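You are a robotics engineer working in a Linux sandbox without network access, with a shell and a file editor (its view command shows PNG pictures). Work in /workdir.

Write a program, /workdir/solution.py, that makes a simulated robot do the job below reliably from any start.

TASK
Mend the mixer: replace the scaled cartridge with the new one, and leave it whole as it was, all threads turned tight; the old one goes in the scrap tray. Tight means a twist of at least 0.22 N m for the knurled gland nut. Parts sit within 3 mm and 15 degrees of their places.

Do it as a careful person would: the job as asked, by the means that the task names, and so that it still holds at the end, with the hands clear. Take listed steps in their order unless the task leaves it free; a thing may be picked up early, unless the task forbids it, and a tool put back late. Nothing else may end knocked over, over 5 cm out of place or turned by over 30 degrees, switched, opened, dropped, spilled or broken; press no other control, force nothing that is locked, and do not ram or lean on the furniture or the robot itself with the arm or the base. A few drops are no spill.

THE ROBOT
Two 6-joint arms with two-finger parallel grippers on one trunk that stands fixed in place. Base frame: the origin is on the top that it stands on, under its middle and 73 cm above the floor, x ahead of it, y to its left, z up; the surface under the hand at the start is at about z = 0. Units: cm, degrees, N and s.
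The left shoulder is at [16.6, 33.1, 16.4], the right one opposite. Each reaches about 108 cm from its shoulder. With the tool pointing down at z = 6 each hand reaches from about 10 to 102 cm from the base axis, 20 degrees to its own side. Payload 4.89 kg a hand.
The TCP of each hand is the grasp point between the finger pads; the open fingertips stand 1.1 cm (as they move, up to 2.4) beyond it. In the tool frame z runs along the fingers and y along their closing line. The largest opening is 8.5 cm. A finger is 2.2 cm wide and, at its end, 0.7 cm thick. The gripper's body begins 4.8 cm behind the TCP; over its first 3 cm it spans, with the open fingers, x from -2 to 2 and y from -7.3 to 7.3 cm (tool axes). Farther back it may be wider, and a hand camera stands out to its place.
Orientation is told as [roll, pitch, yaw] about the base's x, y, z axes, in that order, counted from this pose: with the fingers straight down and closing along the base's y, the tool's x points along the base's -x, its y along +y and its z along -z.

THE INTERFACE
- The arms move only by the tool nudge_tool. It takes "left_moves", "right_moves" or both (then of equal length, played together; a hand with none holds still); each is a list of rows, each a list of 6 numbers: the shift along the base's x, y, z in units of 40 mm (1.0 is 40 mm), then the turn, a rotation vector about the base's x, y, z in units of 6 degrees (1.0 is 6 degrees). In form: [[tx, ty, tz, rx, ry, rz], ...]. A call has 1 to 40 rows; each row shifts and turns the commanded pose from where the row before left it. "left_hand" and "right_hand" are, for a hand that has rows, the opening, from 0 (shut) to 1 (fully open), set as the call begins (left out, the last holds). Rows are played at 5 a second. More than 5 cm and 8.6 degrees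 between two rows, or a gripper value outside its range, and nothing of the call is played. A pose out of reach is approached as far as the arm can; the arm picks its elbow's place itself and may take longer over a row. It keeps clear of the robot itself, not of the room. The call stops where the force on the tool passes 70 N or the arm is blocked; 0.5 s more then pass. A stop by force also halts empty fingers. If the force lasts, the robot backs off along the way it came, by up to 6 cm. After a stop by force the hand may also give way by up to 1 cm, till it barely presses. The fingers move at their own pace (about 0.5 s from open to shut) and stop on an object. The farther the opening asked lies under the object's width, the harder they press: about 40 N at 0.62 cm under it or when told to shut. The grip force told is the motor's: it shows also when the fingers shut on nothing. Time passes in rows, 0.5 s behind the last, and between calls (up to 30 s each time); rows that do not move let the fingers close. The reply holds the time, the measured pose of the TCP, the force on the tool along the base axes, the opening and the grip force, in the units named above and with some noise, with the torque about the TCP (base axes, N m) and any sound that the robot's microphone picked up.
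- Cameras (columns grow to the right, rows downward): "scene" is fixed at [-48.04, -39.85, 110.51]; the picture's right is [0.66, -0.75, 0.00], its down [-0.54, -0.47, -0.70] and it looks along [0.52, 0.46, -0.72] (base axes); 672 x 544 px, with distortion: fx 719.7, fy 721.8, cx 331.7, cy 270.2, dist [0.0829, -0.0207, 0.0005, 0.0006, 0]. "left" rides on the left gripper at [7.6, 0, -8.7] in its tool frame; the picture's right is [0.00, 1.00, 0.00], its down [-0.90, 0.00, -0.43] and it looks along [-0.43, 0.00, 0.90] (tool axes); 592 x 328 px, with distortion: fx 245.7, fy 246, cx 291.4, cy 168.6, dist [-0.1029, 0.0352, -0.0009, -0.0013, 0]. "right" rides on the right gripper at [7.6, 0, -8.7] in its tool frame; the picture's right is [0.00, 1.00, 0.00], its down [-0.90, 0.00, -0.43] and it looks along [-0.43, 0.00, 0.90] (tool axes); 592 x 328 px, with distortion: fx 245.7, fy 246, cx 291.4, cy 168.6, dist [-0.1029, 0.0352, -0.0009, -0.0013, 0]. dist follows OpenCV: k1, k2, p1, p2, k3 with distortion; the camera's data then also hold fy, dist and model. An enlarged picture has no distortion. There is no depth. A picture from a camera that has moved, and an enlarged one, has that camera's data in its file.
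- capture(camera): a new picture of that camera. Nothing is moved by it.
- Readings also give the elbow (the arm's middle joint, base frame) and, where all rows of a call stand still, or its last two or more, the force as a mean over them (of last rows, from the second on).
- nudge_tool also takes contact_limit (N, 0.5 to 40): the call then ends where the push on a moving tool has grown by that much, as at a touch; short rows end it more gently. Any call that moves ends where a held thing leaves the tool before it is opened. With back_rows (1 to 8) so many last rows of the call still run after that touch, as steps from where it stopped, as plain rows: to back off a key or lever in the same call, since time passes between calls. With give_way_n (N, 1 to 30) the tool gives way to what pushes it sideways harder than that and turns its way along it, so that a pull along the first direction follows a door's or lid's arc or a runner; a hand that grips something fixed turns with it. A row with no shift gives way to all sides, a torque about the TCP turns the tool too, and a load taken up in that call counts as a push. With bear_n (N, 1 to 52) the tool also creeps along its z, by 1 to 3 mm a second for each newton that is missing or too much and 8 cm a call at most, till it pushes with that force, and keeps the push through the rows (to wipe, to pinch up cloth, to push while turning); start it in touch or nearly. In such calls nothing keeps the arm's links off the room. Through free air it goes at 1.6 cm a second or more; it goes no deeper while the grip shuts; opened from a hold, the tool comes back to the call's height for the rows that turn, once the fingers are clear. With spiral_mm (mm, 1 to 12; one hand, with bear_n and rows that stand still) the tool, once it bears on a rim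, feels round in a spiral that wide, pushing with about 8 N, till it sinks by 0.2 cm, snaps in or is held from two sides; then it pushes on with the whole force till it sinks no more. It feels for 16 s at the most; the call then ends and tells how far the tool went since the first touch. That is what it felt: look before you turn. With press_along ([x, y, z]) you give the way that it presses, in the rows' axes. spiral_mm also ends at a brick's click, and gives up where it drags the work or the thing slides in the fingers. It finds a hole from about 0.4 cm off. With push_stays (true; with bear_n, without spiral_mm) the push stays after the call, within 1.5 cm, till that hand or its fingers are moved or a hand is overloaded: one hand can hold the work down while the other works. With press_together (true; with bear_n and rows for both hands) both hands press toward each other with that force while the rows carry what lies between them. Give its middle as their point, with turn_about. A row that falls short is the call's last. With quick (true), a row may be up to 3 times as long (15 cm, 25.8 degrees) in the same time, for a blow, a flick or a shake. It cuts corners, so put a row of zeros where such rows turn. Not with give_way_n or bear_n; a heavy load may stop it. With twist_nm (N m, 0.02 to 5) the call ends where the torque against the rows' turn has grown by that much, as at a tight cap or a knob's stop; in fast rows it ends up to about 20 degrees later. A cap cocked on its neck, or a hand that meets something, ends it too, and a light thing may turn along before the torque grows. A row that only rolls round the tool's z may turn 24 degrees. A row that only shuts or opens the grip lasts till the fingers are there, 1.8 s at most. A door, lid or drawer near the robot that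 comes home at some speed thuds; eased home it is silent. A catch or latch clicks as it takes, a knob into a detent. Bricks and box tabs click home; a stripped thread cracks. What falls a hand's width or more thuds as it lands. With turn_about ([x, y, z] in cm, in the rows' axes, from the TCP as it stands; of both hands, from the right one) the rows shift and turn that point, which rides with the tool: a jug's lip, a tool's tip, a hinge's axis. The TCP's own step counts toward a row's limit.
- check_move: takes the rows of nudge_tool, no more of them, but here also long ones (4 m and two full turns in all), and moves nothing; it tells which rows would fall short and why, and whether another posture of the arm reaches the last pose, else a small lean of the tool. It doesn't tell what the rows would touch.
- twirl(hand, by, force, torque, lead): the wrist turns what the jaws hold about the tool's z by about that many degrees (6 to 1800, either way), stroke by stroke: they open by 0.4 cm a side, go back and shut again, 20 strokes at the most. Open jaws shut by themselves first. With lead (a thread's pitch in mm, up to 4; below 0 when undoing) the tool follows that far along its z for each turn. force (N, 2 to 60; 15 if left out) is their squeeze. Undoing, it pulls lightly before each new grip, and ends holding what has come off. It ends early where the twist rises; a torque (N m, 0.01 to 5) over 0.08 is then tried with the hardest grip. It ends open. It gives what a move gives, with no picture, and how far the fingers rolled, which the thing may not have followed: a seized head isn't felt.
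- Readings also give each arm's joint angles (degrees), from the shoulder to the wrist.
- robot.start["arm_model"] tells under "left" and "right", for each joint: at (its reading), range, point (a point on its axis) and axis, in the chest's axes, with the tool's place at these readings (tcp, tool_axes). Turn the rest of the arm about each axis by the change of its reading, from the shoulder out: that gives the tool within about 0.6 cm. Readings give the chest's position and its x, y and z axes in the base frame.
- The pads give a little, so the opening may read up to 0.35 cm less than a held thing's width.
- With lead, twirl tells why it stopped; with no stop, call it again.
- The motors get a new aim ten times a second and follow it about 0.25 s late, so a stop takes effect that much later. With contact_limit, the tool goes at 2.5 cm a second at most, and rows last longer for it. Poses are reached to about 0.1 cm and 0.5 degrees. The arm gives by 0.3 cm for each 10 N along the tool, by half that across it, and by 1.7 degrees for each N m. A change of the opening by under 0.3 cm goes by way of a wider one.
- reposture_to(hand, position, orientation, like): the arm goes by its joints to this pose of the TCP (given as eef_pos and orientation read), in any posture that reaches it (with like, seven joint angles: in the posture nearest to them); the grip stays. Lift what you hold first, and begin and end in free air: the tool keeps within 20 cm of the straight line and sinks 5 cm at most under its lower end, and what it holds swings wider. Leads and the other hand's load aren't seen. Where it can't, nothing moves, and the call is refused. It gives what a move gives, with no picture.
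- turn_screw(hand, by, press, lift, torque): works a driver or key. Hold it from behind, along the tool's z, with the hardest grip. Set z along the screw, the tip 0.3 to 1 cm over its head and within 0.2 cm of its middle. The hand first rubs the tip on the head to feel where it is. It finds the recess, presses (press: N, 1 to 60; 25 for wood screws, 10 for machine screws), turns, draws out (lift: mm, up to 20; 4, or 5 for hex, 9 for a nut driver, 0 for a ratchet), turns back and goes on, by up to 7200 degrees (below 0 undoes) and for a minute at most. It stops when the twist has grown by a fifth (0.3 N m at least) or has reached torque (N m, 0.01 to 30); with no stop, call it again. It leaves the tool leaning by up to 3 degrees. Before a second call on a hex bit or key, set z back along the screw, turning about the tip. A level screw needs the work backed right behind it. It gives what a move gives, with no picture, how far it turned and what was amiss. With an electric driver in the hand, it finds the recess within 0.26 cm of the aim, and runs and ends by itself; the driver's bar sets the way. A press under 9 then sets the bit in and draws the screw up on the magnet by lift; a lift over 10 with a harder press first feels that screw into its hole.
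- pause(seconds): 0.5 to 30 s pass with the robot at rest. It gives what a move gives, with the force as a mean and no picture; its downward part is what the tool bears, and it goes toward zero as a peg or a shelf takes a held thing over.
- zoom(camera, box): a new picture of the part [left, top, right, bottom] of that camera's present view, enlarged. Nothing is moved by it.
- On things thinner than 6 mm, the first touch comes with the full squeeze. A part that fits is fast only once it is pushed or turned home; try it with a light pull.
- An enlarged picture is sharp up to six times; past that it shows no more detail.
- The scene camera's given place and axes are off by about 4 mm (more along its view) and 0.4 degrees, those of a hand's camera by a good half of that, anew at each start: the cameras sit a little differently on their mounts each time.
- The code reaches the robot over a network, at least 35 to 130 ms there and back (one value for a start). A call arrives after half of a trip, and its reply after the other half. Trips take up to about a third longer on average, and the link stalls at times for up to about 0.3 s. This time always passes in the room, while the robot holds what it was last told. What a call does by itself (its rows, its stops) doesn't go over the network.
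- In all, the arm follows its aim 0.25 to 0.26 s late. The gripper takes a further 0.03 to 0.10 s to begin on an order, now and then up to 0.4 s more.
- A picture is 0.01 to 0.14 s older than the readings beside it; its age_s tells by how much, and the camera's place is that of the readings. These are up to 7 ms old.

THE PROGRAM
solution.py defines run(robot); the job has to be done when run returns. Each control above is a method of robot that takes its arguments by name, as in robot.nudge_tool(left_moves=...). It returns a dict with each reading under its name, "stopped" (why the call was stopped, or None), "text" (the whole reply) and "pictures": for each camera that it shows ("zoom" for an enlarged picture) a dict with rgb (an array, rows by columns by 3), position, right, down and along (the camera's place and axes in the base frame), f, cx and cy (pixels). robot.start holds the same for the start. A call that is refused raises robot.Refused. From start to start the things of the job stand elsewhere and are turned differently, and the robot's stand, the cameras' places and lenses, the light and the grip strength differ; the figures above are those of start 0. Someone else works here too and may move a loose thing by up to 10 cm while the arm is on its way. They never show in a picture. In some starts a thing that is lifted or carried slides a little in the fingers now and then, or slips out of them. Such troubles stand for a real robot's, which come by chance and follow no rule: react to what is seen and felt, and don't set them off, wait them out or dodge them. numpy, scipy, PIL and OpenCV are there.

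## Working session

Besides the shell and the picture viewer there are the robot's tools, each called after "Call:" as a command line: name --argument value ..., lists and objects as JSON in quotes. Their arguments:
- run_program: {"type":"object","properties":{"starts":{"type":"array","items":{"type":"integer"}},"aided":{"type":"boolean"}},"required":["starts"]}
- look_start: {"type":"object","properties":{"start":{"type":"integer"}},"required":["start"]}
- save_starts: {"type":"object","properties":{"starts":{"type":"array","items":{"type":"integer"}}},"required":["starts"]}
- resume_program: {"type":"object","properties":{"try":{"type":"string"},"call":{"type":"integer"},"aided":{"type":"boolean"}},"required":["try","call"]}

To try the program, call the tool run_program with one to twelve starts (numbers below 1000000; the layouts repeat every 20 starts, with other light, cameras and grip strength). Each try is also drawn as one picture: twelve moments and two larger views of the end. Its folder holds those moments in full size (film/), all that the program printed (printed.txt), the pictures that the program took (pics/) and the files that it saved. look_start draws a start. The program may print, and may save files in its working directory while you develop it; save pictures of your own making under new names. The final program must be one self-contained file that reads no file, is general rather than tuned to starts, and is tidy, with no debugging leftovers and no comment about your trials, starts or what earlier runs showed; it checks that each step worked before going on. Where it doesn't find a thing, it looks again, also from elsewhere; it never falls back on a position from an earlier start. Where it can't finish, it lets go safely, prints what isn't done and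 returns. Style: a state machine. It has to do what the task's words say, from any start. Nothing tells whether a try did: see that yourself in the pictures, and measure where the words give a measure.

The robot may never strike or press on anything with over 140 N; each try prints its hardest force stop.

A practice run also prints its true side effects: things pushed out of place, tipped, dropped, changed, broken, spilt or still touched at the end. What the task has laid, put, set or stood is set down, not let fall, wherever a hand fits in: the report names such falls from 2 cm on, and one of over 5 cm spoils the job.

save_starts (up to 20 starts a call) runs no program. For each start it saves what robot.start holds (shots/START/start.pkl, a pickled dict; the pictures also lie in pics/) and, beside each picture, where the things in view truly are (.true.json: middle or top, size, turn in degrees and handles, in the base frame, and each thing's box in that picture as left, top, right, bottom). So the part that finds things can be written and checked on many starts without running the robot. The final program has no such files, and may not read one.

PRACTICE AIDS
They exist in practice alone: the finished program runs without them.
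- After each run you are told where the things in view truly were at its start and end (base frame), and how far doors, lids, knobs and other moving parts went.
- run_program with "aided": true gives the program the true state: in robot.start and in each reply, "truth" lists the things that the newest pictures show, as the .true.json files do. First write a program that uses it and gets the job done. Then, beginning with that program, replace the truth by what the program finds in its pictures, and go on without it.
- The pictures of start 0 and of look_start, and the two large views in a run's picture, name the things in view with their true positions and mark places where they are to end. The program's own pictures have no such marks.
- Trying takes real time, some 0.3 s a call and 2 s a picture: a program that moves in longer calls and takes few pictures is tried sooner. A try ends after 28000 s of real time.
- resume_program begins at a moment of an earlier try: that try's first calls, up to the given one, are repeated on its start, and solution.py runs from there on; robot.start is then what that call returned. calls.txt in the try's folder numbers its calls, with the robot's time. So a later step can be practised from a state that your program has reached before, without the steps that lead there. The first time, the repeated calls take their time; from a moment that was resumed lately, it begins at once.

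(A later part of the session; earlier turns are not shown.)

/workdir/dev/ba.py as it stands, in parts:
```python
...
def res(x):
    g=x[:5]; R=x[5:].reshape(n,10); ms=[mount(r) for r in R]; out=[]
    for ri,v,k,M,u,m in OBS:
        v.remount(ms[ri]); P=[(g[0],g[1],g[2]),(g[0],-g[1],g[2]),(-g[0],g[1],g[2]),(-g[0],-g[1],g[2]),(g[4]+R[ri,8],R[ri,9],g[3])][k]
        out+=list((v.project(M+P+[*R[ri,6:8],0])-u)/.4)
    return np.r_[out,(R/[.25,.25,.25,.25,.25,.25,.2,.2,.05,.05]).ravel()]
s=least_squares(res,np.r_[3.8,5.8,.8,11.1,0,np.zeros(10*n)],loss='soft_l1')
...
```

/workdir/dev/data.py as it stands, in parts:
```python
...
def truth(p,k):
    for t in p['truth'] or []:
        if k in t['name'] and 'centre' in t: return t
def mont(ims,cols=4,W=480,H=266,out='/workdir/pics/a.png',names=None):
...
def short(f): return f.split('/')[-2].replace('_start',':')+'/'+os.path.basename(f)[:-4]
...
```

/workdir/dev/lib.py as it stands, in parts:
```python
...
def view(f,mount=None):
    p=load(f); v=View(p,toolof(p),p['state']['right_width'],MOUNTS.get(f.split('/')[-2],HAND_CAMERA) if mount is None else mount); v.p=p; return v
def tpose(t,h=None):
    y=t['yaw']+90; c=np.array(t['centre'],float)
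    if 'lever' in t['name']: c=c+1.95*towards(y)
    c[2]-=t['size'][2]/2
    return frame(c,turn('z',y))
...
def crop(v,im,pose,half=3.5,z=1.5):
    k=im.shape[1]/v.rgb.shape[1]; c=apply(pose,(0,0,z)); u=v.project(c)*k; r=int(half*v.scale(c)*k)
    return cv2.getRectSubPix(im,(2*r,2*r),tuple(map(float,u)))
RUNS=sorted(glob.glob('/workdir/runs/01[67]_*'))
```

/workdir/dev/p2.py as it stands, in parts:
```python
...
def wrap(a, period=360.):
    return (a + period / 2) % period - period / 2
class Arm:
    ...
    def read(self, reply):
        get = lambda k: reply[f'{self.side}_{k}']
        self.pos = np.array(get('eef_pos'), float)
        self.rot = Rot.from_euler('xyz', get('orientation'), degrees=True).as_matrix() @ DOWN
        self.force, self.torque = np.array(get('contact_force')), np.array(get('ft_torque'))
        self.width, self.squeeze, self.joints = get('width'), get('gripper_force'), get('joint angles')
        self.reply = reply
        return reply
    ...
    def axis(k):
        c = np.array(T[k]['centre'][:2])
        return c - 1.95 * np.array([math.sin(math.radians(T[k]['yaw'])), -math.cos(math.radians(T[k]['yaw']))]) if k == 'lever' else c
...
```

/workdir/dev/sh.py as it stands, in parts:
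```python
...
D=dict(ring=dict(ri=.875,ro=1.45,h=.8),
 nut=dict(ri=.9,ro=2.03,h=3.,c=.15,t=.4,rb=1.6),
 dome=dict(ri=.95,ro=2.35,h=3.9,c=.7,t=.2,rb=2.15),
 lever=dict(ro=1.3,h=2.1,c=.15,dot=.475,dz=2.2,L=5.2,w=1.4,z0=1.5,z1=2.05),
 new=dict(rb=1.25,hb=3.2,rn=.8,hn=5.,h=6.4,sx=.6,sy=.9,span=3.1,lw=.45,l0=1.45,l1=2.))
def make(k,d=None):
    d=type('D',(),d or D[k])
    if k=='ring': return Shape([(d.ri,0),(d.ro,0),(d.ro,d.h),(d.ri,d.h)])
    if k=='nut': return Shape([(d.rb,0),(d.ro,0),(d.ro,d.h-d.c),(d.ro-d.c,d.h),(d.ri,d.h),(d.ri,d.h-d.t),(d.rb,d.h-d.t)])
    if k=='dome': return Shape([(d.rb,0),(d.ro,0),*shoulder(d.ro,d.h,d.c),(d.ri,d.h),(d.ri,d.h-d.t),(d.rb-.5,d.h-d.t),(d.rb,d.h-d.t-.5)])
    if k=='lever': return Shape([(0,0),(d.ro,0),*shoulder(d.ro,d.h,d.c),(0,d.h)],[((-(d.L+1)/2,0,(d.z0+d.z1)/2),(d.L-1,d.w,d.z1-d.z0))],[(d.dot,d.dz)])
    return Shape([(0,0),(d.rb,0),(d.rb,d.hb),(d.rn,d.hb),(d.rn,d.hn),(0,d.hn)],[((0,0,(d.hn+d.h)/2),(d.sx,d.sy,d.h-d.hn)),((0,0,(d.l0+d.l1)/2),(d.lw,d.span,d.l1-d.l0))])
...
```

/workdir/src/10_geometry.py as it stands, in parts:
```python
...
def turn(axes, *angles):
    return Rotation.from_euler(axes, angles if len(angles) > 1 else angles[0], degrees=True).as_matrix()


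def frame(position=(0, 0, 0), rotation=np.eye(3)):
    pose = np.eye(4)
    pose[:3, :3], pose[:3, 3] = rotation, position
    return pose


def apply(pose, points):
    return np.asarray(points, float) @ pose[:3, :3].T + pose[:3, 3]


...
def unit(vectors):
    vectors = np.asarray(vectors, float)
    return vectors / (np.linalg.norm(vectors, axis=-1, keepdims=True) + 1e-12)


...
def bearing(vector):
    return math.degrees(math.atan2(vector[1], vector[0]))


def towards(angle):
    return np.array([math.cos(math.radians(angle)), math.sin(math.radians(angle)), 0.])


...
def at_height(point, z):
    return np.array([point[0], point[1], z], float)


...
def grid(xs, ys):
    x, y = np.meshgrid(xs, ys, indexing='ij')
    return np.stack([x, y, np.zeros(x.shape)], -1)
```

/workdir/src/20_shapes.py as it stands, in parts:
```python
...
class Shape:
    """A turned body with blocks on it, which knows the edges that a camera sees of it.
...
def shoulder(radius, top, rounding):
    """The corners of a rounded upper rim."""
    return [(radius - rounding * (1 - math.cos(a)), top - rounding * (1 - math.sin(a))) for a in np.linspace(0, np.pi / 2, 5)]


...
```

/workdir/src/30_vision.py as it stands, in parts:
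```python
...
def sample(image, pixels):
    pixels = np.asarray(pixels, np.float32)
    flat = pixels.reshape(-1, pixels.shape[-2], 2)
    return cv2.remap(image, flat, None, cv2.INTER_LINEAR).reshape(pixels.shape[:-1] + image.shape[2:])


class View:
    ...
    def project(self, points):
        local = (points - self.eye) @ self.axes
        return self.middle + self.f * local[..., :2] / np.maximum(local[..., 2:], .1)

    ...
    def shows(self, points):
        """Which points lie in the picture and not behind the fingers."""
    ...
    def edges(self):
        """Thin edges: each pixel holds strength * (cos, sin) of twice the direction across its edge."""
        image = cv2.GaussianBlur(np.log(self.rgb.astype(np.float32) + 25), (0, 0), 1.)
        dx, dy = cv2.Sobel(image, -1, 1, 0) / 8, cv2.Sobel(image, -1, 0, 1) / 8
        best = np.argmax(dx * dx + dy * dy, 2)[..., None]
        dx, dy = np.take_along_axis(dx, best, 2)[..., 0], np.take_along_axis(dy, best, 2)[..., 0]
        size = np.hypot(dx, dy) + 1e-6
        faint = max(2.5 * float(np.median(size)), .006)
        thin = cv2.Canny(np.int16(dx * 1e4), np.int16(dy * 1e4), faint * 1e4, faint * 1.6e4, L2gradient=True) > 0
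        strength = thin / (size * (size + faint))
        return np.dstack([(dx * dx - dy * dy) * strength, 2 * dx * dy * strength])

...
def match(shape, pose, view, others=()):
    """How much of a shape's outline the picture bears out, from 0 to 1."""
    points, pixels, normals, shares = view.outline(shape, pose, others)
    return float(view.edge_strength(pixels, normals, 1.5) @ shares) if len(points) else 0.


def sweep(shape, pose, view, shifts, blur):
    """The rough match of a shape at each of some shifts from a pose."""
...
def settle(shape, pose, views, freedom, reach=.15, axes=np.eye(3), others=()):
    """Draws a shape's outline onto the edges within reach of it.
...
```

Call:
run_program --starts '[16,17,18,19,21,23,25,29,30,34]' --aided true

```text
start 16: the program ran to its end; ended at 276 s after 202 calls; force stops 0; side effects: mixer worn was dropped, not set down; picture: runs/018_start16/film.png
truly, at the start (base frame, cm): new cartridge middle [31.0, 12.4, 3.2], turned -164.0 degrees; mixer lever middle [22.0, 5.0, 10.0], turned -90.0 degrees; chrome dome middle [24.0, 5.0, 6.9], turned -90.0 degrees; scrap tray top [20.1, -16.0, 0.4], turned -61.0 degrees; mixer leaflet middle [47.1, 2.8, 13.3], turned -88.0 degrees
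truly, at the end (base frame, cm): new cartridge middle [31.7, 4.1, 1.3], turned 131.0 degrees; pressure ring middle [30.0, -15.6, 0.4], turned 89.0 degrees; mixer lever middle [30.7, 19.5, 1.1], turned 53.0 degrees; knurled gland nut middle [25.6, -4.7, 2.1], turned 14.0 degrees; chrome dome middle [22.1, 18.1, 1.9], turned -90.0 degrees; scaled cartridge middle [15.2, 14.2, 1.2], turned 99.0 degrees; scrap tray top [20.1, -16.0, 0.4], turned -61.0 degrees; mixer leaflet middle [47.1, 2.8, 13.3], turned -88.0 degrees; scrap tray middle [20.1, -16.0, 1.3], turned -61.0 degrees
[58] DROP lever u 0.25 from [0.  3.2] to [ 6.7 14.5] 1.1 tilt 0 went 13.1 then 0.0 
[83] DROP dome u 1.0 from [-2. 13.] to [-1.9 13.1] 1.9 tilt 0 went 0.1 then 0.0 thud
[132] DROP nut u 0.5 from [ 1.5 -6.5] to [ 1.6 -9.7] 2.1 tilt 90 went 3.2 then 0.0 thud
[157] DROP ring u 1.0 from [  6. -17.] to [  6.  -20.6] 0.4 tilt 180 went 3.6 then 0.0 thud
[182] DROP scaled u 1.0 from [-10.  16.] to [-8.8  9.2] 1.2 tilt 105 went 6.9 then 0.0 thud
[202] DROP new u 0.3 from [4.9 5.2] to [ 7.7 -0.9] 1.3 tilt 90 went 6.7 then 0.0

start 17: the program ran to its end; ended at 303 s after 210 calls; force stops 0; side effects: none; picture: runs/018_start17/film.png
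truly, at the start (base frame, cm): mixer lever middle [32.0, 10.0, 10.0], turned -90.0 degrees; chrome dome middle [34.0, 10.0, 6.9], turned -90.0 degrees; scrap tray top [33.9, -8.8, 0.4], turned 98.0 degrees; mixer leaflet middle [60.5, 15.1, 13.3], turned -82.0 degrees; scrap tray middle [33.9, -8.8, 1.3], turned 98.0 degrees
truly, at the end (base frame, cm): new cartridge middle [19.7, 13.3, 3.2], turned 81.0 degrees; pressure ring middle [40.8, 24.5, 0.4], turned 95.0 degrees; mixer lever middle [43.5, 14.5, 1.1], turned -106.0 degrees; knurled gland nut middle [44.9, 1.8, 1.5], turned -41.0 degrees; chrome dome middle [32.9, 20.2, 1.9], turned -92.0 degrees; scaled cartridge middle [23.7, 23.0, 3.2], turned -90.0 degrees; scrap tray top [33.9, -8.8, 0.4], turned 98.0 degrees; mixer leaflet middle [60.5, 15.1, 13.3], turned -82.0 degrees; scrap tray middle [33.9, -8.8, 1.3], turned 98.0 degrees
[58] DROP lever u 0.5 from [0.  6.5] to [9.5 4.5] 1.1 tilt 180 went 9.7 then 0.0 thud
[83] DROP dome u 0.75 from [0.  9.8] to [-1.1 10.2] 1.9 tilt 0 went 1.2 then 0.0 thud
[132] DROP nut u 1.0 from [11. -8.] to [10.9 -8.2] 1.5 tilt 0 went 0.2 then 0.0 thud
[157] DROP ring u 1.0 from [ 7. 13.] to [ 6.8 14.5] 0.4 tilt 180 went 1.5 then 0.0 thud
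[182] DROP scaled u 1.0 from [-10.  13.] to [-10.3  13. ] 3.2 tilt 0 went 0.3 then 0.0 thud
[210] DROP new u 0.0 from [-14.2   3.3] to [-14.3   3.3] 3.2 tilt 0 went 0.1 then 0.0 thud

start 18: the program ran to its end; ended at 289 s after 202 calls; force stops 0; side effects: mixer worn was dropped, not set down; picture: runs/018_start18/film.png
truly, at the start (base frame, cm): new cartridge middle [10.5, 0.4, 3.2], turned -16.0 degrees; mixer lever middle [27.0, 15.0, 10.0], turned -90.0 degrees; chrome dome middle [29.0, 15.0, 6.9], turned -90.0 degrees; scrap tray top [24.1, -9.5, 0.4], turned 41.0 degrees; mixer leaflet middle [48.6, 23.8, 13.3], turned -99.0 degrees
truly, at the end (base frame, cm): new cartridge middle [23.0, 13.3, 1.5], turned 93.0 degrees; pressure ring middle [20.1, 2.0, 0.4], turned -90.0 degrees; mixer lever middle [12.2, 51.4, 1.1], turned 127.0 degrees; knurled gland nut middle [28.2, 4.7, 1.5], turned -46.0 degrees; chrome dome middle [26.7, 26.7, 1.9], turned -91.0 degrees; scaled cartridge middle [18.1, 22.9, 1.3], turned 19.0 degrees; scrap tray top [24.1, -9.5, 0.4], turned 41.0 degrees; mixer leaflet middle [48.6, 23.8, 13.3], turned -99.0 degrees; scrap tray middle [24.1, -9.5, 1.3], turned 41.0 degrees
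[50] DROP lever u 0.25 from [0.  3.2] to [-16.8  36.4] 1.1 tilt 90 went 37.2 then 0.0 thud
[75] DROP dome u 1.0 from [ 0. 13.] to [-2.3 11.7] 1.9 tilt 0 went 2.6 then 0.0 thud
[124] DROP nut u 0.75 from [-0.8 -9.8] to [ -0.8 -10.3] 1.5 tilt 0 went 0.6 then 0.0 thud
[149] DROP ring u 1.0 from [ -9. -13.] to [ -8.9 -13. ] 0.4 tilt 0 went 0.1 then 0.0 thud
[174] DROP scaled u 0.75 from [-9.  9.] to [-10.9   7.9] 1.3 tilt 90 went 2.2 then 0.0 thud
[202] DROP new u 0.6 from [-7.4 -5.8] to [-6.  -1.7] 1.5 tilt 85 went 4.4 then 0.0 thud

start 19: the program ran to its end; ended at 272 s after 194 calls; force stops 0; side effects: mixer worn was dropped, not set down; picture: runs/018_start19/film.png
truly, at the start (base frame, cm): new cartridge middle [40.4, 5.2, 3.2], turned 158.0 degrees; mixer lever middle [32.0, 20.0, 10.0], turned -90.0 degrees; chrome dome middle [34.0, 20.0, 6.9], turned -90.0 degrees; mixer leaflet middle [58.1, 14.5, 13.3], turned -84.0 degrees
truly, at the end (base frame, cm): new cartridge middle [44.7, 5.5, 1.2], turned -34.0 degrees; pressure ring middle [30.6, 23.8, 1.2], turned -90.0 degrees; mixer lever middle [31.2, 33.1, 1.1], turned -72.0 degrees; knurled gland nut middle [18.1, 20.0, 1.5], turned -44.0 degrees; chrome dome middle [32.0, 7.0, 1.9], turned -91.0 degrees; scaled cartridge middle [19.4, 32.6, 1.3], turned -153.0 degrees; scrap tray top [31.4, -8.7, 0.4], turned -52.0 degrees; mixer leaflet middle [58.1, 14.5, 13.3], turned -84.0 degrees; scrap tray middle [31.4, -8.7, 1.3], turned -52.0 degrees
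[58] DROP lever u 1.0 from [ 0. 13.] to [-2.8 13.1] 1.1 tilt 0 went 2.8 then 0.0 
[83] DROP dome u 1.0 from [ -2. -13.] to [ -2. -13.] 1.9 tilt 0 went 0.0 then 0.0 thud
[132] DROP nut u 1.0 from [-16.   0.] to [-15.9   0. ] 1.5 tilt 0 went 0.1 then 0.0 thud
[157] DROP ring u 0.25 from [-3.  3.] to [-3.4  3.8] 1.2 tilt 0 went 0.9 then 0.0 thud
[174] DROP scaled u 0.75 from [-9.  9.] to [-14.6  12.6] 1.3 tilt 90 went 6.7 then 0.0 thud
[194] DROP new u 0.3 from [  4.5 -10.4] to [ 10.7 -14.5] 1.2 tilt 105 went 7.5 then 0.0 thud

start 21: the program ran to its end; ended at 267 s after 194 calls; force stops 0; side effects: mixer worn was dropped, not set down; picture: runs/018_start21/film.png
truly, at the start (base frame, cm): new cartridge middle [30.3, 0.4, 3.2], turned -23.0 degrees; mixer lever middle [22.0, 10.0, 10.0], turned -90.0 degrees; chrome dome middle [24.0, 10.0, 6.9], turned -90.0 degrees; scrap tray top [20.3, -5.6, 0.4], turned -105.0 degrees; mixer leaflet middle [49.1, 6.5, 13.3], turned -100.0 degrees; scrap tray middle [20.3, -5.6, 1.3], turned -105.0 degrees
truly, at the end (base frame, cm): new cartridge middle [30.2, 0.4, 3.2], turned -24.0 degrees; pressure ring middle [31.1, 14.0, 0.4], turned 125.0 degrees; mixer lever middle [15.0, 42.4, 1.1], turned 61.0 degrees; knurled gland nut middle [36.5, 10.8, 1.5], turned -86.0 degrees; chrome dome middle [23.9, 16.4, 2.7], turned -90.0 degrees; scaled cartridge middle [19.5, 19.7, 3.2], turned -90.0 degrees; scrap tray top [20.3, -5.6, 0.4], turned -105.0 degrees; mixer leaflet middle [49.2, 6.5, 13.3], turned -100.0 degrees; scrap tray middle [20.3, -5.6, 1.3], turned -105.0 degrees
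[50] DROP lever u 0.25 from [0.  3.2] to [-9.  32.4] 1.1 tilt 90 went 30.5 then 0.0 thud
[75] DROP dome u 0.5 from [0.  6.5] to [-0.1  6.4] 2.7 tilt 0 went 0.1 then 0.0 thud
[116] DROP nut u 0.5 from [5. 5.] to [12.5  0.8] 1.5 tilt 180 went 8.6 then 0.0 thud, thud
[141] DROP ring u 0.5 from [5. 5.] to [7.1 4. ] 0.4 tilt 0 went 2.3 then 0.0 thud
[166] DROP scaled u 0.75 from [-4.5  9.8] to [-4.5  9.7] 3.2 tilt 0 went 0.1 then 0.0 
[194] DROP new u 0.0 from [ 6.3 -9.6] to [ 6.2 -9.6] 3.2 tilt 0 went 0.1 then 0.0 thud

start 23: the program ran to its end; ended at 309 s after 213 calls; force stops 0; side effects: none; picture: runs/018_start23/film.png
truly, at the start (base frame, cm): mixer lever middle [32.0, 15.0, 10.0], turned -90.0 degrees; chrome dome middle [34.0, 15.0, 6.9], turned -90.0 degrees; scrap tray top [24.5, -13.9, 0.4], turned -55.0 degrees; mixer leaflet middle [55.2, 19.3, 13.3], turned -74.0 degrees
truly, at the end (base frame, cm): new cartridge middle [29.9, 0.1, 1.3], turned 153.0 degrees; pressure ring middle [22.0, 14.4, 0.4], turned -90.0 degrees; mixer lever middle [30.0, 29.9, 1.1], turned -94.0 degrees; knurled gland nut middle [38.6, 5.2, 1.5], turned -43.0 degrees; chrome dome middle [43.1, -9.2, 1.9], turned -86.0 degrees; scaled cartridge middle [14.2, 1.6, 1.3], turned -156.0 degrees; scrap tray top [24.5, -13.9, 0.4], turned -55.0 degrees; mixer leaflet middle [55.2, 19.3, 13.3], turned -74.0 degrees; scrap tray middle [24.5, -13.9, 1.3], turned -55.0 degrees
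[58] DROP lever u 1.0 from [ 0. 13.] to [-4.  14.9] 1.1 tilt 0 went 4.4 then 0.0 thud
[83] DROP dome u 0.5 from [ 3.  -6.5] to [  9.1 -24.2] 1.9 tilt 0 went 18.7 then 0.0 thud
[132] DROP nut u 0.75 from [ 4.5 -9.8] to [ 4.6 -9.8] 1.5 tilt 0 went 0.1 then 0.0 thud
[157] DROP ring u 0.75 from [-12.   0.] to [-12.   -0.6] 0.4 tilt 0 went 0.6 then 0.0 thud
[185] DROP scaled u 0.25 from [-2.5 -3.2] to [-19.8 -13.4] 1.3 tilt 90 went 20.1 then 0.0 
[213] DROP new u 0.3 from [ -1.3 -12.2] to [ -4.1 -14.9] 1.3 tilt 90 went 3.9 then 0.0 thud

start 25: the program ran to its end; ended at 287 s after 210 calls; force stops 0; side effects: mixer worn was dropped, not set down; picture: runs/018_start25/film.png
truly, at the start (base frame, cm): new cartridge middle [22.0, -6.4, 3.2], turned -164.0 degrees; mixer lever middle [32.0, 5.0, 10.0], turned -90.0 degrees; chrome dome middle [34.0, 5.0, 6.9], turned -90.0 degrees; scrap tray top [35.9, -16.3, 0.4], turned 29.0 degrees; mixer leaflet middle [60.2, 4.6, 13.3], turned -86.0 degrees; scrap tray middle [35.9, -16.3, 1.3], turned 29.0 degrees
truly, at the end (base frame, cm): new cartridge middle [23.1, -1.6, 1.3], turned 136.0 degrees; pressure ring middle [44.4, -5.3, 0.4], turned 72.0 degrees; mixer lever middle [27.4, 20.4, 1.1], turned -88.0 degrees; knurled gland nut middle [30.9, -8.0, 1.5], turned -36.0 degrees; chrome dome middle [36.0, 18.1, 1.9], turned -90.0 degrees; scaled cartridge middle [10.3, 2.7, 1.3], turned 167.0 degrees; scrap tray top [35.9, -16.3, 0.4], turned 29.0 degrees; mixer leaflet middle [60.2, 4.6, 13.3], turned -86.0 degrees; scrap tray middle [35.9, -16.3, 1.3], turned 29.0 degrees
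[58] DROP lever u 1.0 from [ 0. 13.] to [-6.6 15.4] 1.1 tilt 0 went 7.0 then 0.0 thud
[83] DROP dome u 1.0 from [ 2. 13.] to [ 2.  13.1] 1.9 tilt 0 went 0.1 then 0.0 thud
[132] DROP nut u 1.0 from [ -3. -13.] to [ -3.1 -13. ] 1.5 tilt 0 went 0.1 then 0.0 thud
[157] DROP ring u 0.5 from [ 4.5 -5.5] to [ 10.4 -10.3] 0.4 tilt 180 went 7.6 then 0.0 thud
[182] DROP scaled u 1.0 from [-16.   0.] to [-23.7  -2.3] 1.3 tilt 90 went 8.0 then 0.0 thud
[210] DROP new u 0.6 from [-4.8 -4.6] to [-10.9  -6.6] 1.3 tilt 90 went 6.4 then 0.0

start 29: the program ran to its end; ended at 314 s after 214 calls; force stops 0; side effects: mixer worn was dropped, not set down; picture: runs/018_start29/film.png
truly, at the start (base frame, cm): new cartridge middle [24.0, -29.6, 3.2], turned -174.0 degrees; mixer lever middle [27.0, 5.0, 10.0], turned -90.0 degrees; chrome dome middle [29.0, 5.0, 6.9], turned -90.0 degrees; scrap tray top [34.5, -26.9, 0.4], turned -87.0 degrees; mixer leaflet middle [53.3, 9.3, 13.3], turned -100.0 degrees; scrap tray middle [34.5, -26.9, 1.3], turned -87.0 degrees
truly, at the end (base frame, cm): new cartridge middle [23.5, -17.1, 1.3], turned 166.0 degrees; pressure ring middle [24.4, -4.8, 0.4], turned -90.0 degrees; mixer lever middle [36.7, 19.4, 1.1], turned -77.0 degrees; knurled gland nut middle [27.6, 14.3, 1.5], turned 39.0 degrees; chrome dome middle [28.9, -1.5, 2.7], turned -90.0 degrees; scaled cartridge middle [12.5, -10.0, 1.3], turned 174.0 degrees; scrap tray top [34.5, -26.9, 0.4], turned -87.0 degrees; mixer leaflet middle [53.3, 9.3, 13.3], turned -100.0 degrees; scrap tray middle [34.5, -26.9, 1.3], turned -87.0 degrees
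[58] DROP lever u 1.0 from [ 0. 13.] to [ 7.7 14.4] 1.1 tilt 180 went 7.8 then 0.0 thud
[83] DROP dome u 0.5 from [ 0.  -6.5] to [-0.1 -6.5] 2.7 tilt 0 went 0.1 then 0.0 thud
[132] DROP nut u 0.25 from [-0.2  3.2] to [-1.4  9.3] 1.5 tilt 180 went 6.2 then 0.0 
[157] DROP ring u 0.75 from [-4.5 -9.8] to [-4.6 -9.8] 0.4 tilt 0 went 0.1 then 0.0 thud
[185] DROP scaled u 1.0 from [  3. -15.] to [-16.5 -15. ] 1.3 tilt 90 went 19.5 then 0.0 thud
[214] DROP new u 0.6 from [ -2.  -13.9] to [ -5.5 -22.1] 1.3 tilt 90 went 9.0 then 0.0 thud

start 30: the program ran to its end; ended at 307 s after 220 calls; force stops 0; side effects: mixer worn was dropped, not set down; picture: runs/018_start30/film.png
truly, at the start (base frame, cm): new cartridge middle [9.9, 2.1, 3.2], turned 169.0 degrees; mixer lever middle [22.0, 15.0, 10.0], turned -90.0 degrees; chrome dome middle [24.0, 15.0, 6.9], turned -90.0 degrees; scrap tray top [18.9, -10.8, 0.4], turned -122.0 degrees; mixer leaflet middle [40.5, 18.8, 13.3], turned -86.0 degrees; scrap tray middle [18.9, -10.8, 1.3], turned -122.0 degrees
truly, at the end (base frame, cm): new cartridge middle [8.4, -8.6, 1.3], turned 155.0 degrees; pressure ring middle [31.8, -10.7, 0.4], turned -90.0 degrees; mixer lever middle [19.8, 3.6, 1.1], turned 55.0 degrees; knurled gland nut middle [27.0, 6.2, 2.0], turned 107.0 degrees; chrome dome middle [22.0, 28.1, 1.9], turned -90.0 degrees; scaled cartridge middle [30.1, 15.2, 1.4], turned -178.0 degrees; scrap tray top [18.9, -10.8, 0.4], turned -122.0 degrees; mixer leaflet middle [40.5, 18.9, 13.3], turned -86.0 degrees; scrap tray middle [18.9, -10.8, 1.3], turned -122.0 degrees
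[58] DROP lever u 0.5 from [ 0.  -6.5] to [ -4.2 -11.4] 1.1 tilt 180 went 6.5 then 0.0 thud
[83] DROP dome u 1.0 from [-2. 13.] to [-2.  13.1] 1.9 tilt 0 went 0.1 then 0.0 thud
[138] DROP nut u 0.25 from [ 2.  -6.5] to [ 1.7 -9.1] 2.1 tilt 90 went 2.6 then 0.0 thud
[169] DROP ring u 1.0 from [  8. -26.] to [  7.8 -25.7] 0.4 tilt 0 went 0.4 then 0.0 thud
[192] DROP scaled u 0.25 from [ 4.2 -6.5] to [6.1 0.2] 1.4 tilt 90 went 7.0 then 0.0 
[220] DROP new u 0.0 from [-14.1 -12.9] to [-15.6 -23.6] 1.3 tilt 90 went 10.8 then 0.0 thud

start 34: the program ran to its end; ended at 295 s after 202 calls; force stops 0; side effects: none; picture: runs/018_start34/film.png
truly, at the start (base frame, cm): new cartridge middle [30.2, -4.8, 3.2], turned -47.0 degrees; mixer lever middle [27.0, 10.0, 10.0], turned -90.0 degrees; chrome dome middle [29.0, 10.0, 6.9], turned -90.0 degrees; mixer leaflet middle [52.4, 9.9, 13.3], turned -78.0 degrees
truly, at the end (base frame, cm): new cartridge middle [31.9, -11.0, 1.2], turned 101.0 degrees; pressure ring middle [20.2, 23.5, 0.4], turned -90.0 degrees; mixer lever middle [25.7, 16.5, 1.9], turned -88.0 degrees; knurled gland nut middle [29.1, 22.2, 1.5], turned -43.0 degrees; chrome dome middle [35.8, 19.3, 1.9], turned -86.0 degrees; scaled cartridge middle [28.6, 21.3, 6.2], turned -89.0 degrees; scrap tray top [17.5, -13.4, 0.4], turned 131.0 degrees; mixer leaflet middle [52.4, 9.9, 13.3], turned -78.0 degrees; scrap tray middle [17.5, -13.4, 1.3], turned 131.0 degrees
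[58] DROP lever u 0.5 from [0.  6.5] to [-3.   6.5] 1.9 tilt 0 went 3.0 then 0.0 thud
[75] DROP dome u 0.5 from [1.5 6.5] to [6.8 9.3] 1.9 tilt 180 went 6.0 then 0.0 
[124] DROP nut u 0.75 from [ 0.  11.2] to [ 0.1 12.2] 1.5 tilt 0 went 1.0 then 0.0 thud
[149] DROP ring u 1.0 from [-9. 13.] to [-8.8 13.5] 0.4 tilt 0 went 0.5 then 0.0 thud
[174] DROP scaled u 0.5 from [ 0.  10.5] to [-0.4 11.3] 6.2 tilt 0 went 0.9 then 0.0 
[202] DROP new u 0.0 from [  1.2 -14.8] to [  2.9 -21. ] 1.2 tilt 105 went 6.4 then 0.0 thud
```

```bash
cd /workdir && python3 - <<'E'
import sys; sys.path.insert(0,'dev')
from lib import *
ims=[];names=[]
for r,k in [(17,'lever'),(29,'lever'),(30,'lever'),(21,'lever'),(34,'dome'),(21,'dome'),(16,'nut'),(21,'nut'),(29,'nut'),(30,'nut'),(16,'ring'),(19,'new'),(18,'new'),(23,'new'),(25,'scaled')]:
    for f in sorted(glob.glob(f'runs/018_start{r}/*_dropped_{k}.pkl'))[:2 if k in('lever','dome') else 1]:
        v=view(f); t=truth(v.p,k)
        ims.append(crop(v,v.rgb,frame(t['centre']),4.2,0)); names.append(f"{r} {k} y{t['yaw']} t{t['tilt']} {t['size']}")
mont(ims,5,380,380,names=names)
E
```

```text
(no output)
```

View /workdir/pics/a.png

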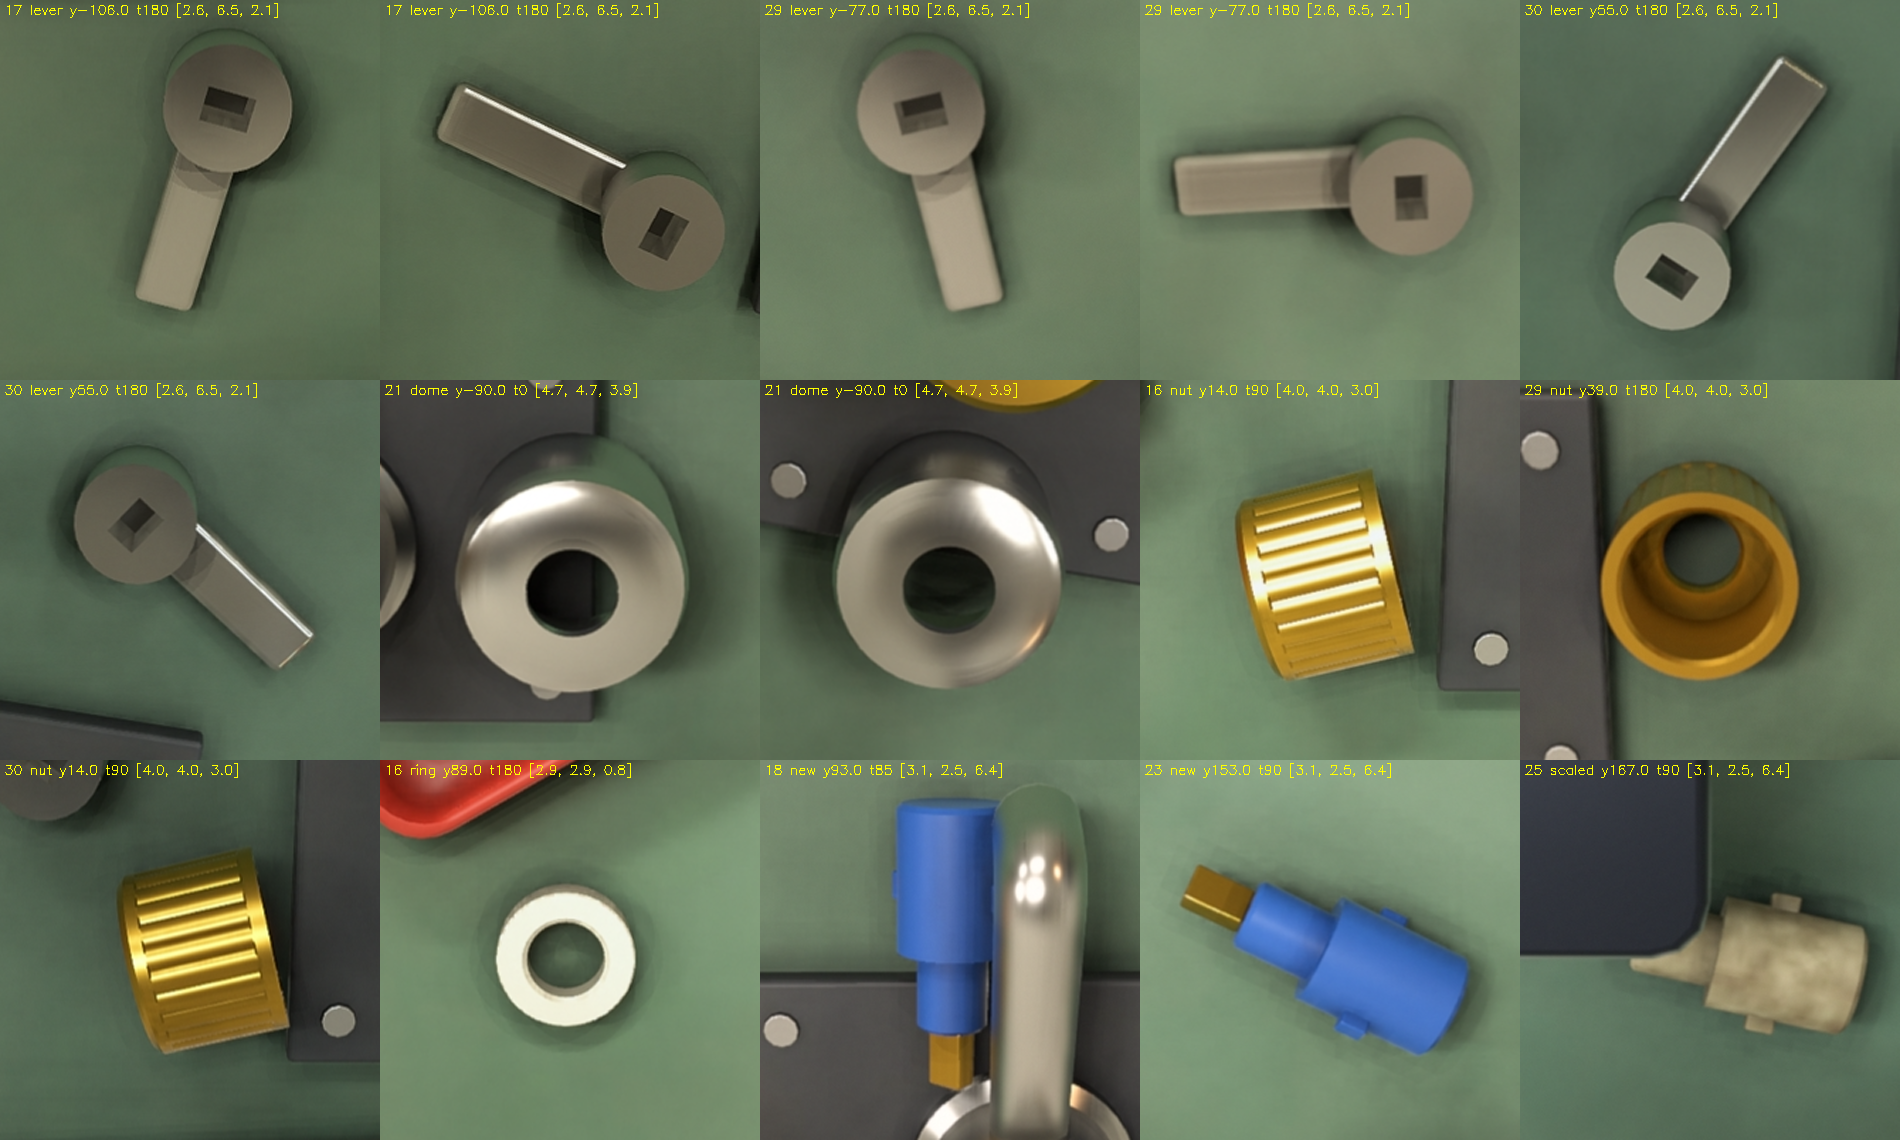

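```bash
cd /workdir && python3 - <<'E'
s=open('src/30_vision.py').read()
s=s.replace("""        image = cv2.GaussianBlur(np.log(self.rgb.astype(np.float32) + 25), (0, 0), 1.)
""","""        image = cv2.GaussianBlur(self.rgb.astype(np.float32), (0, 0), 1.)
        image /= cv2.GaussianBlur(image.mean(2), (0, 0), 12)[..., None] + 25
""")
open('src/30_vision.py','w').write(s)
s=open('dev/lib.py').read()
s=s.replace("01[67]_*","01[678]_*")
open('dev/lib.py','w').write(s)
E
python3 dev/ba.py | tail -32 | sed -n '1,6p;$p'
cat > dev/tune.py <<'E'
from sh import *
import sys
k=sys.argv[1]; d=dict(D[k]); V=[]
rng=np.random.default_rng(0)
for tag,n in [('table',8),('parked',8),('gripped',14),('back',5)]:
    fs=sorted(glob.glob(f'/workdir/runs/01[67]*/*_{tag}_{k}.pkl'))
    for f in rng.permutation(fs)[:n]:
        v=view(f); t=truth(v.p,k)
        if t is None or (tag=='gripped' and v.opening<1): continue
        p=tpose(t); seat=dict(ring=7.2,nut=5.4,dome=5,lever=9,new=4)[k]
        if p[2,3]>1 and k in('lever','nut'): continue
        p[2,3]=0 if p[2,3]<1 else seat
        V.append([v,p,[(make('new'),frame(at_height(p[:3,3],4)))] if p[2,3]>1 and k!='new' else []])
sh=make(k,d)
if k in('lever','nut','dome'):
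    for f in glob.glob(f'/workdir/runs/018*/*_dropped_{k}.pkl'):
        v=view(f); t=truth(v.p,k)
        if t and t['tilt']==180:
            best=max((settle(sh,frame(at_height(t['centre'],t['size'][2])+(1.95*towards(y) if k=='lever' else 0),turn('ZX',y,180)),[v],(.3,.3,0,0,0,5)) for y in (t['yaw']+90,t['yaw']-90)),key=lambda p:match(sh,p,v)); V.append([v,best,[]])
for it,st in enumerate([.06,.04,.03,.02,.01]):
    for x in V: x[1]=settle(sh,x[1],[x[0]],(.3,.3,0,0,0,5),.1,others=x[2])
    sc=lambda s:np.mean([match(s,p,v,o) for v,p,o in V]); best=sc(sh)
    for key in d:
        if k=='new' and key=='h' : continue
        for sg in (1,-1):
            while True:
                e=dict(d); e[key]+=sg*st*(2 if key=='c' and k=='dome' else 1); s2=make(k,e); b=sc(s2)
                if b>best+2e-4 and abs(e[key]-D[k][key])<.5: d,sh,best=e,s2,b
                else: break
print(k,len(V),round(best,3),{a:round(b,2) for a,b in d.items()})
E
time (for k in ring nut dome lever new; do echo $k; done | xargs -P2 -n1 python3 dev/tune.py)
```

```text
 [ 0.   -0.43  0.9  -8.68]
 [ 0.    0.    0.    1.  ]]
550 32.16053915023804 [0.82 0.89 0.91 0.94]
[0.89 0.91 0.9  0.87 0.81 0.72 0.62 0.51]
[0.29 0.43 0.58 0.73 0.85 0.91 0.93 0.89]
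[ 3.8   5.8   0.9  11.12 -0.08]
[0.15 0.44 0.81 1.11]
nut 22 0.838 {'ri': 0.89, 'ro': 2.04, 'h': 2.99, 'c': 0.14, 't': 0.26, 'rb': 1.7}
ring 35 0.824 {'ri': 0.85, 'ro': 1.49, 'h': 0.74}
dome 34 0.716 {'ri': 0.94, 'ro': 2.4, 'h': 3.9, 'c': 0.56, 't': 0.35, 'rb': 2.13}
lever 28 0.828 {'ro': 1.29, 'h': 2.11, 'c': 0.17, 'dot': 0.47, 'dz': 2.14, 'L': 5.02, 'w': 1.4, 'z0': 1.56, 'z1': 1.77}
new 27 0.654 {'rb': 1.24, 'hb': 3.17, 'rn': 0.76, 'hn': 5.06, 'h': 6.4, 'sx': 0.56, 'sy': 0.84, 'span': 3.07, 'lw': 0.49, 'l0': 1.53, 'l1': 2.1}
real	0m54.220s
user	1m22.557s
sys	0m1.486s
```

```bash
cd /workdir && cat >> src/20_shapes.py <<'E'
@dataclass(frozen=True)
class Kind:
    """What is known of a part. Its own frame has the origin on the axis at its foot, and z up the axis."""
    name: str
    shape: Shape
    colour: str
    seat: float         # height of its foot in the mixer
    hold: float         # height of the TCP over its foot when it is held
    width: float        # the opening that holds it
    period: float       # it looks the same after this turn about its axis; 0: after any


CARTRIDGE = Shape([(0, 0), (1.24, 0), (1.24, 3.17), (.77, 3.17), (.77, 5.05), (0, 5.05)],
                  [((0, 0, 5.7), (.56, .85, 1.4)), ((0, 0, 1.81), (.49, 3.08, .58))])
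OLD = Kind('scaled cartridge', CARTRIDGE, 'cream', 4., 5.9, 1.6, 180)
NEW = Kind('new cartridge', CARTRIDGE, 'blue', 4., 5.9, 1.6, 180)
RING = Kind('pressure ring', Shape([(.85, 0), (1.48, 0), (1.48, .76), (.85, .76)]), 'pale', 7.2, 2.45, 2.9, 0)
NUT = Kind('gland nut', Shape([(1.7, 0), (2.03, 0), (2.03, 2.85), (1.89, 2.99), (.89, 2.99), (.89, 2.72), (1.7, 2.72)]),
           'brass', 5.4, 3.05, 4.05, 0)
DOME = Kind('dome', Shape([(2.13, 0), (2.39, 0), *shoulder(2.39, 3.9, .56), (.94, 3.9), (.94, 3.6), (1.7, 3.6), (2.13, 3.1)]),
            'pale', 5., 3.5, 4.7, 0)
LEVER = Kind('lever', Shape([(0, 0), (1.29, 0), *shoulder(1.29, 2.11, .17), (0, 2.11)],
                            [((-3.1, 0, 1.65), (4.1, 1.4, .4))], [(.47, 2.14)]), 'pale', 9., 2.55, 2.6, 360)


E
cat >> dev/lib.py <<'E'
K=dict(new=NEW,scaled=OLD,ring=RING,nut=NUT,dome=DOME,lever=LEVER)
E
sed -i 's/return np.r_\[out,(R/return np.r_[out,(g[2]-.9)*100,(R/' dev/ba.py; python3 dev/ba.py >/dev/null
cat > dev/t_hand.py <<'E'
from lib import *
import time
def in_hand(shape,pose,v):
    axes=v.tool[:3,:3]
    g=grid(np.arange(-.3,.31,.075),np.arange(-.9,.91,.075)).reshape(-1,3)[:,[0,2,1]]
    s=sweep(shape,pose,v,g@axes.T,2.)-.3*g[:,0]**2-.02*g[:,2]**2
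    p=frame(g[s.argmax()]@axes.T)@pose
    p=settle(shape,p,[v],(.15,.04,.4,.5,2,4),.08,axes)
    return p,match(shape,p,v)
for k in sys.argv[1:]:
    kd=K[k]; E=[]; t0=time.time()
    for f in sorted(glob.glob(f'/workdir/runs/01[67]*/*_{k}.pkl')):
        if f.split('_')[-2] not in('gripped','lifted','carried','above'): continue
        v=view(f); t=truth(v.p,k)
        if t is None or v.opening<1 or t['tilt']>20: continue
        tp=tpose(t); p0=frame(v.tool[:3,3]-kd.hold*UP,tp[:3,:3])
        p,m=in_hand(kd.shape,p0,v)
        d=(apply(p,(0,0,t['size'][2]/2))-apply(tp,(0,0,t['size'][2]/2)))@v.tool[:3,:3]; ax=p[:3,2]@v.tool[:3,:3]
        E.append([*d,math.degrees(ax[0]),wrap(bearing(p[:3,0])-bearing(tp[:3,0])) if kd.period else 0,m])
        if np.abs(d).max()>.25 or m<.4: print(short(f),np.array(E[-1]),t['tilt'])
    E=np.array(E); print(k,len(E),'mean',E.mean(0),'sd',E.std(0),'minm',E[:,-1].min().round(2),round((time.time()-t0)/len(E),2))
E
(python3 dev/t_hand.py ring nut new & python3 dev/t_hand.py dome lever scaled; wait) | tail -50
```

```text
dome 93 mean [ 0.01  0.02 -0.03  0.85  0.    0.65] sd [0.04 0.03 0.04 0.32 0.   0.08] minm 0.45 0.12
lever 90 mean [ 0.03  0.01 -0.01  1.42 -0.1   0.7 ] sd [0.05 0.04 0.06 0.82 0.24 0.06] minm 0.54 0.1
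017:5/139_lifted_scaled [-0.11  0.01  0.25 -0.53  0.06  0.52] 0
017:6/145_lifted_scaled [-0.07  0.01  0.26  0.09  0.04  0.52] 0
017:8/149_carried_scaled [-0.16  0.01  0.28 -0.5  -0.38  0.56] 0
scaled 45 mean [-0.1   0.    0.17 -0.1   0.13  0.55] sd [0.04 0.03 0.05 0.23 0.7  0.05] minm 0.46 0.14
ring 101 mean [-0.02  0.01  0.04  1.55  0.    0.68] sd [0.04 0.03 0.04 0.77 0.   0.09] minm 0.5 0.11
nut 97 mean [ 0.04  0.01 -0.05  0.13  0.    0.75] sd [0.04 0.04 0.04 0.15 0.   0.04] minm 0.64 0.11
016:0/168_lifted_new [-0.18  0.    0.26 -0.53  0.11  0.63] 0
016:10/178_gripped_new [ 0.   -0.01  0.01 -0.    0.    0.  ] 0
017:5/172_above_new [-0.13  0.02  0.28 -0.34 -0.77  0.59] 0
017:6/176_carried_new [-0.21  0.02  0.29 -0.78  0.82  0.6 ] 0
017:6/178_above_new [-0.18  0.04  0.33 -0.89 -0.55  0.59] 0
017:8/172_above_new [-0.12  0.    0.29 -0.68  1.24  0.58] 0
017:9/171_carried_new [-0.21  0.01  0.31 -1.31 -0.68  0.58] 0
017:9/173_above_new [-0.25  0.02  0.34 -1.2  -0.32  0.56] 0
new 60 mean [-0.12  0.01  0.18 -0.35  0.24  0.61] sd [0.05 0.03 0.06 0.31 0.7  0.09] minm 0.0 0.14
```

```bash
cd /workdir && cat > dev/t_col.py <<'E'
from lib import *
from collections import defaultdict
S=defaultdict(list)
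def lc(c): c=np.log(np.array(c,float)+6); return np.array([c[0]-c[1],c[2]-c[1],c.mean()])
for r in RUNS:
    fs=sorted(glob.glob(r+'/*survey.pkl'))+sorted(glob.glob(r+'/*wide_*.pkl'))+sorted(glob.glob(r+'/*dropped_*.pkl'))
    v=view(fs[0]); px=v.rgb.reshape(-1,3).astype(float); px=px[px[:,1]>1.1*px[:,0]]; T=lc(np.median(px,0)); S['table'].append(T); M=None
    for f in fs:
        v=view(f)
        g=np.log(cv2.blur(v.rgb.astype(np.float32),(3,3))+6).reshape(-1,3); g=np.c_[g[:,0]-g[:,1],g[:,2]-g[:,1],g.mean(1)]-T; m=np.hypot(g[:,0],g[:,1])<.12
        S['tablevar'].append(np.median(g[m],0))
        def add(n,P):
            if v.shows(P): S[n].append(lc(sample(v.rgb,v.project(P)[None])[0])-T)
        for t in v.p['truth']:
            if 'centre' not in t or t['tilt']>5: continue
            c=np.array(t['centre']); n=t['name']; e=unit(at_height(v.eye-c,0))
            if 'dome' in n and c[2]>6 and M is None: M=at_height(c,0)
            if 'tray' in n: add('tray',at_height(c,.4))
            if 'leaf' in n: add('paper',at_height(c+9.4*towards(t['yaw']-90),.6))
            if c[2]>3.7: continue
            if 'new' in n: add('blue',c+e*1.)
            if 'scaled' in n: add('cream',c+e*1.)
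            if 'nut' in n: add('brass',c+[0,1.4,1.5])
            if 'ring' in n: add('ring',c+[0,1.15,.4])
            if 'dome' in n: add('dome',c+[0,1.4,2])
            if 'lever' in n: add('lever',c+[0,0,.8])
        if M is not None and 'survey' in f: add('plate',M+[0,6*np.sign(v.eye[1]-M[1]),.8])
for k,a in S.items(): a=np.array(a); print(k,len(a),*np.percentile(a,[2,10,50,90,98],axis=0).T)
E
python3 dev/t_col.py; python3 dev/data.py '018_start1[68]/*survey' '018_start3[04]/*survey' '016_start10/17[48]_*' '018_start[12][18]/*dropwide_lever'
```

```text
table 25 [-0.25 -0.22 -0.18 -0.16 -0.13] [-0.28 -0.25 -0.2  -0.18 -0.17] [4.3  4.42 4.6  4.71 4.81]
tablevar 340 [-0.01 -0.01  0.    0.01  0.02] [-0.01 -0.01 -0.    0.01  0.01] [-0.21 -0.12 -0.    0.17  0.24]
tray 129 [0.4  0.56 1.07 1.22 1.25] [-0.2  -0.09  0.05  0.1   0.12] [-0.87 -0.57 -0.11  0.08  0.16]
plate 95 [0.16 0.17 0.18 0.2  0.2 ] [0.16 0.17 0.19 0.2  0.21] [-0.52 -0.45 -0.32 -0.19 -0.11]
paper 157 [0.2  0.21 0.22 0.23 0.24] [0.1  0.1  0.11 0.13 0.13] [0.26 0.36 0.49 0.59 0.67]
blue 144 [-0.46 -0.39 -0.29 -0.1   0.04] [0.5  0.65 0.75 0.81 0.84] [-0.9  -0.73 -0.44 -0.18 -0.04]
brass 70 [0.36 0.44 0.47 0.48 0.49] [-1.03 -1.   -0.96 -0.86 -0.33] [-0.46 -0.36 -0.22 -0.02  0.14]
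dome 97 [0.21 0.21 0.22 0.23 0.24] [0.05 0.05 0.06 0.09 0.09] [-0.11  0.05  0.23  0.39  0.5 ]
ring 66 [0.18 0.2  0.22 0.23 0.23] [0.08 0.09 0.1  0.12 0.14] [0.57 0.64 0.73 0.89 0.93]
lever 94 [0.2  0.21 0.22 0.23 0.24] [0.04 0.05 0.07 0.1  0.12] [-0.28 -0.17  0.18  0.42  0.5 ]
cream 34 [0.28 0.29 0.3  0.32 0.33] [-0.09 -0.08 -0.06 -0.04 -0.03] [-0.31 -0.16  0.07  0.29  0.43]
```

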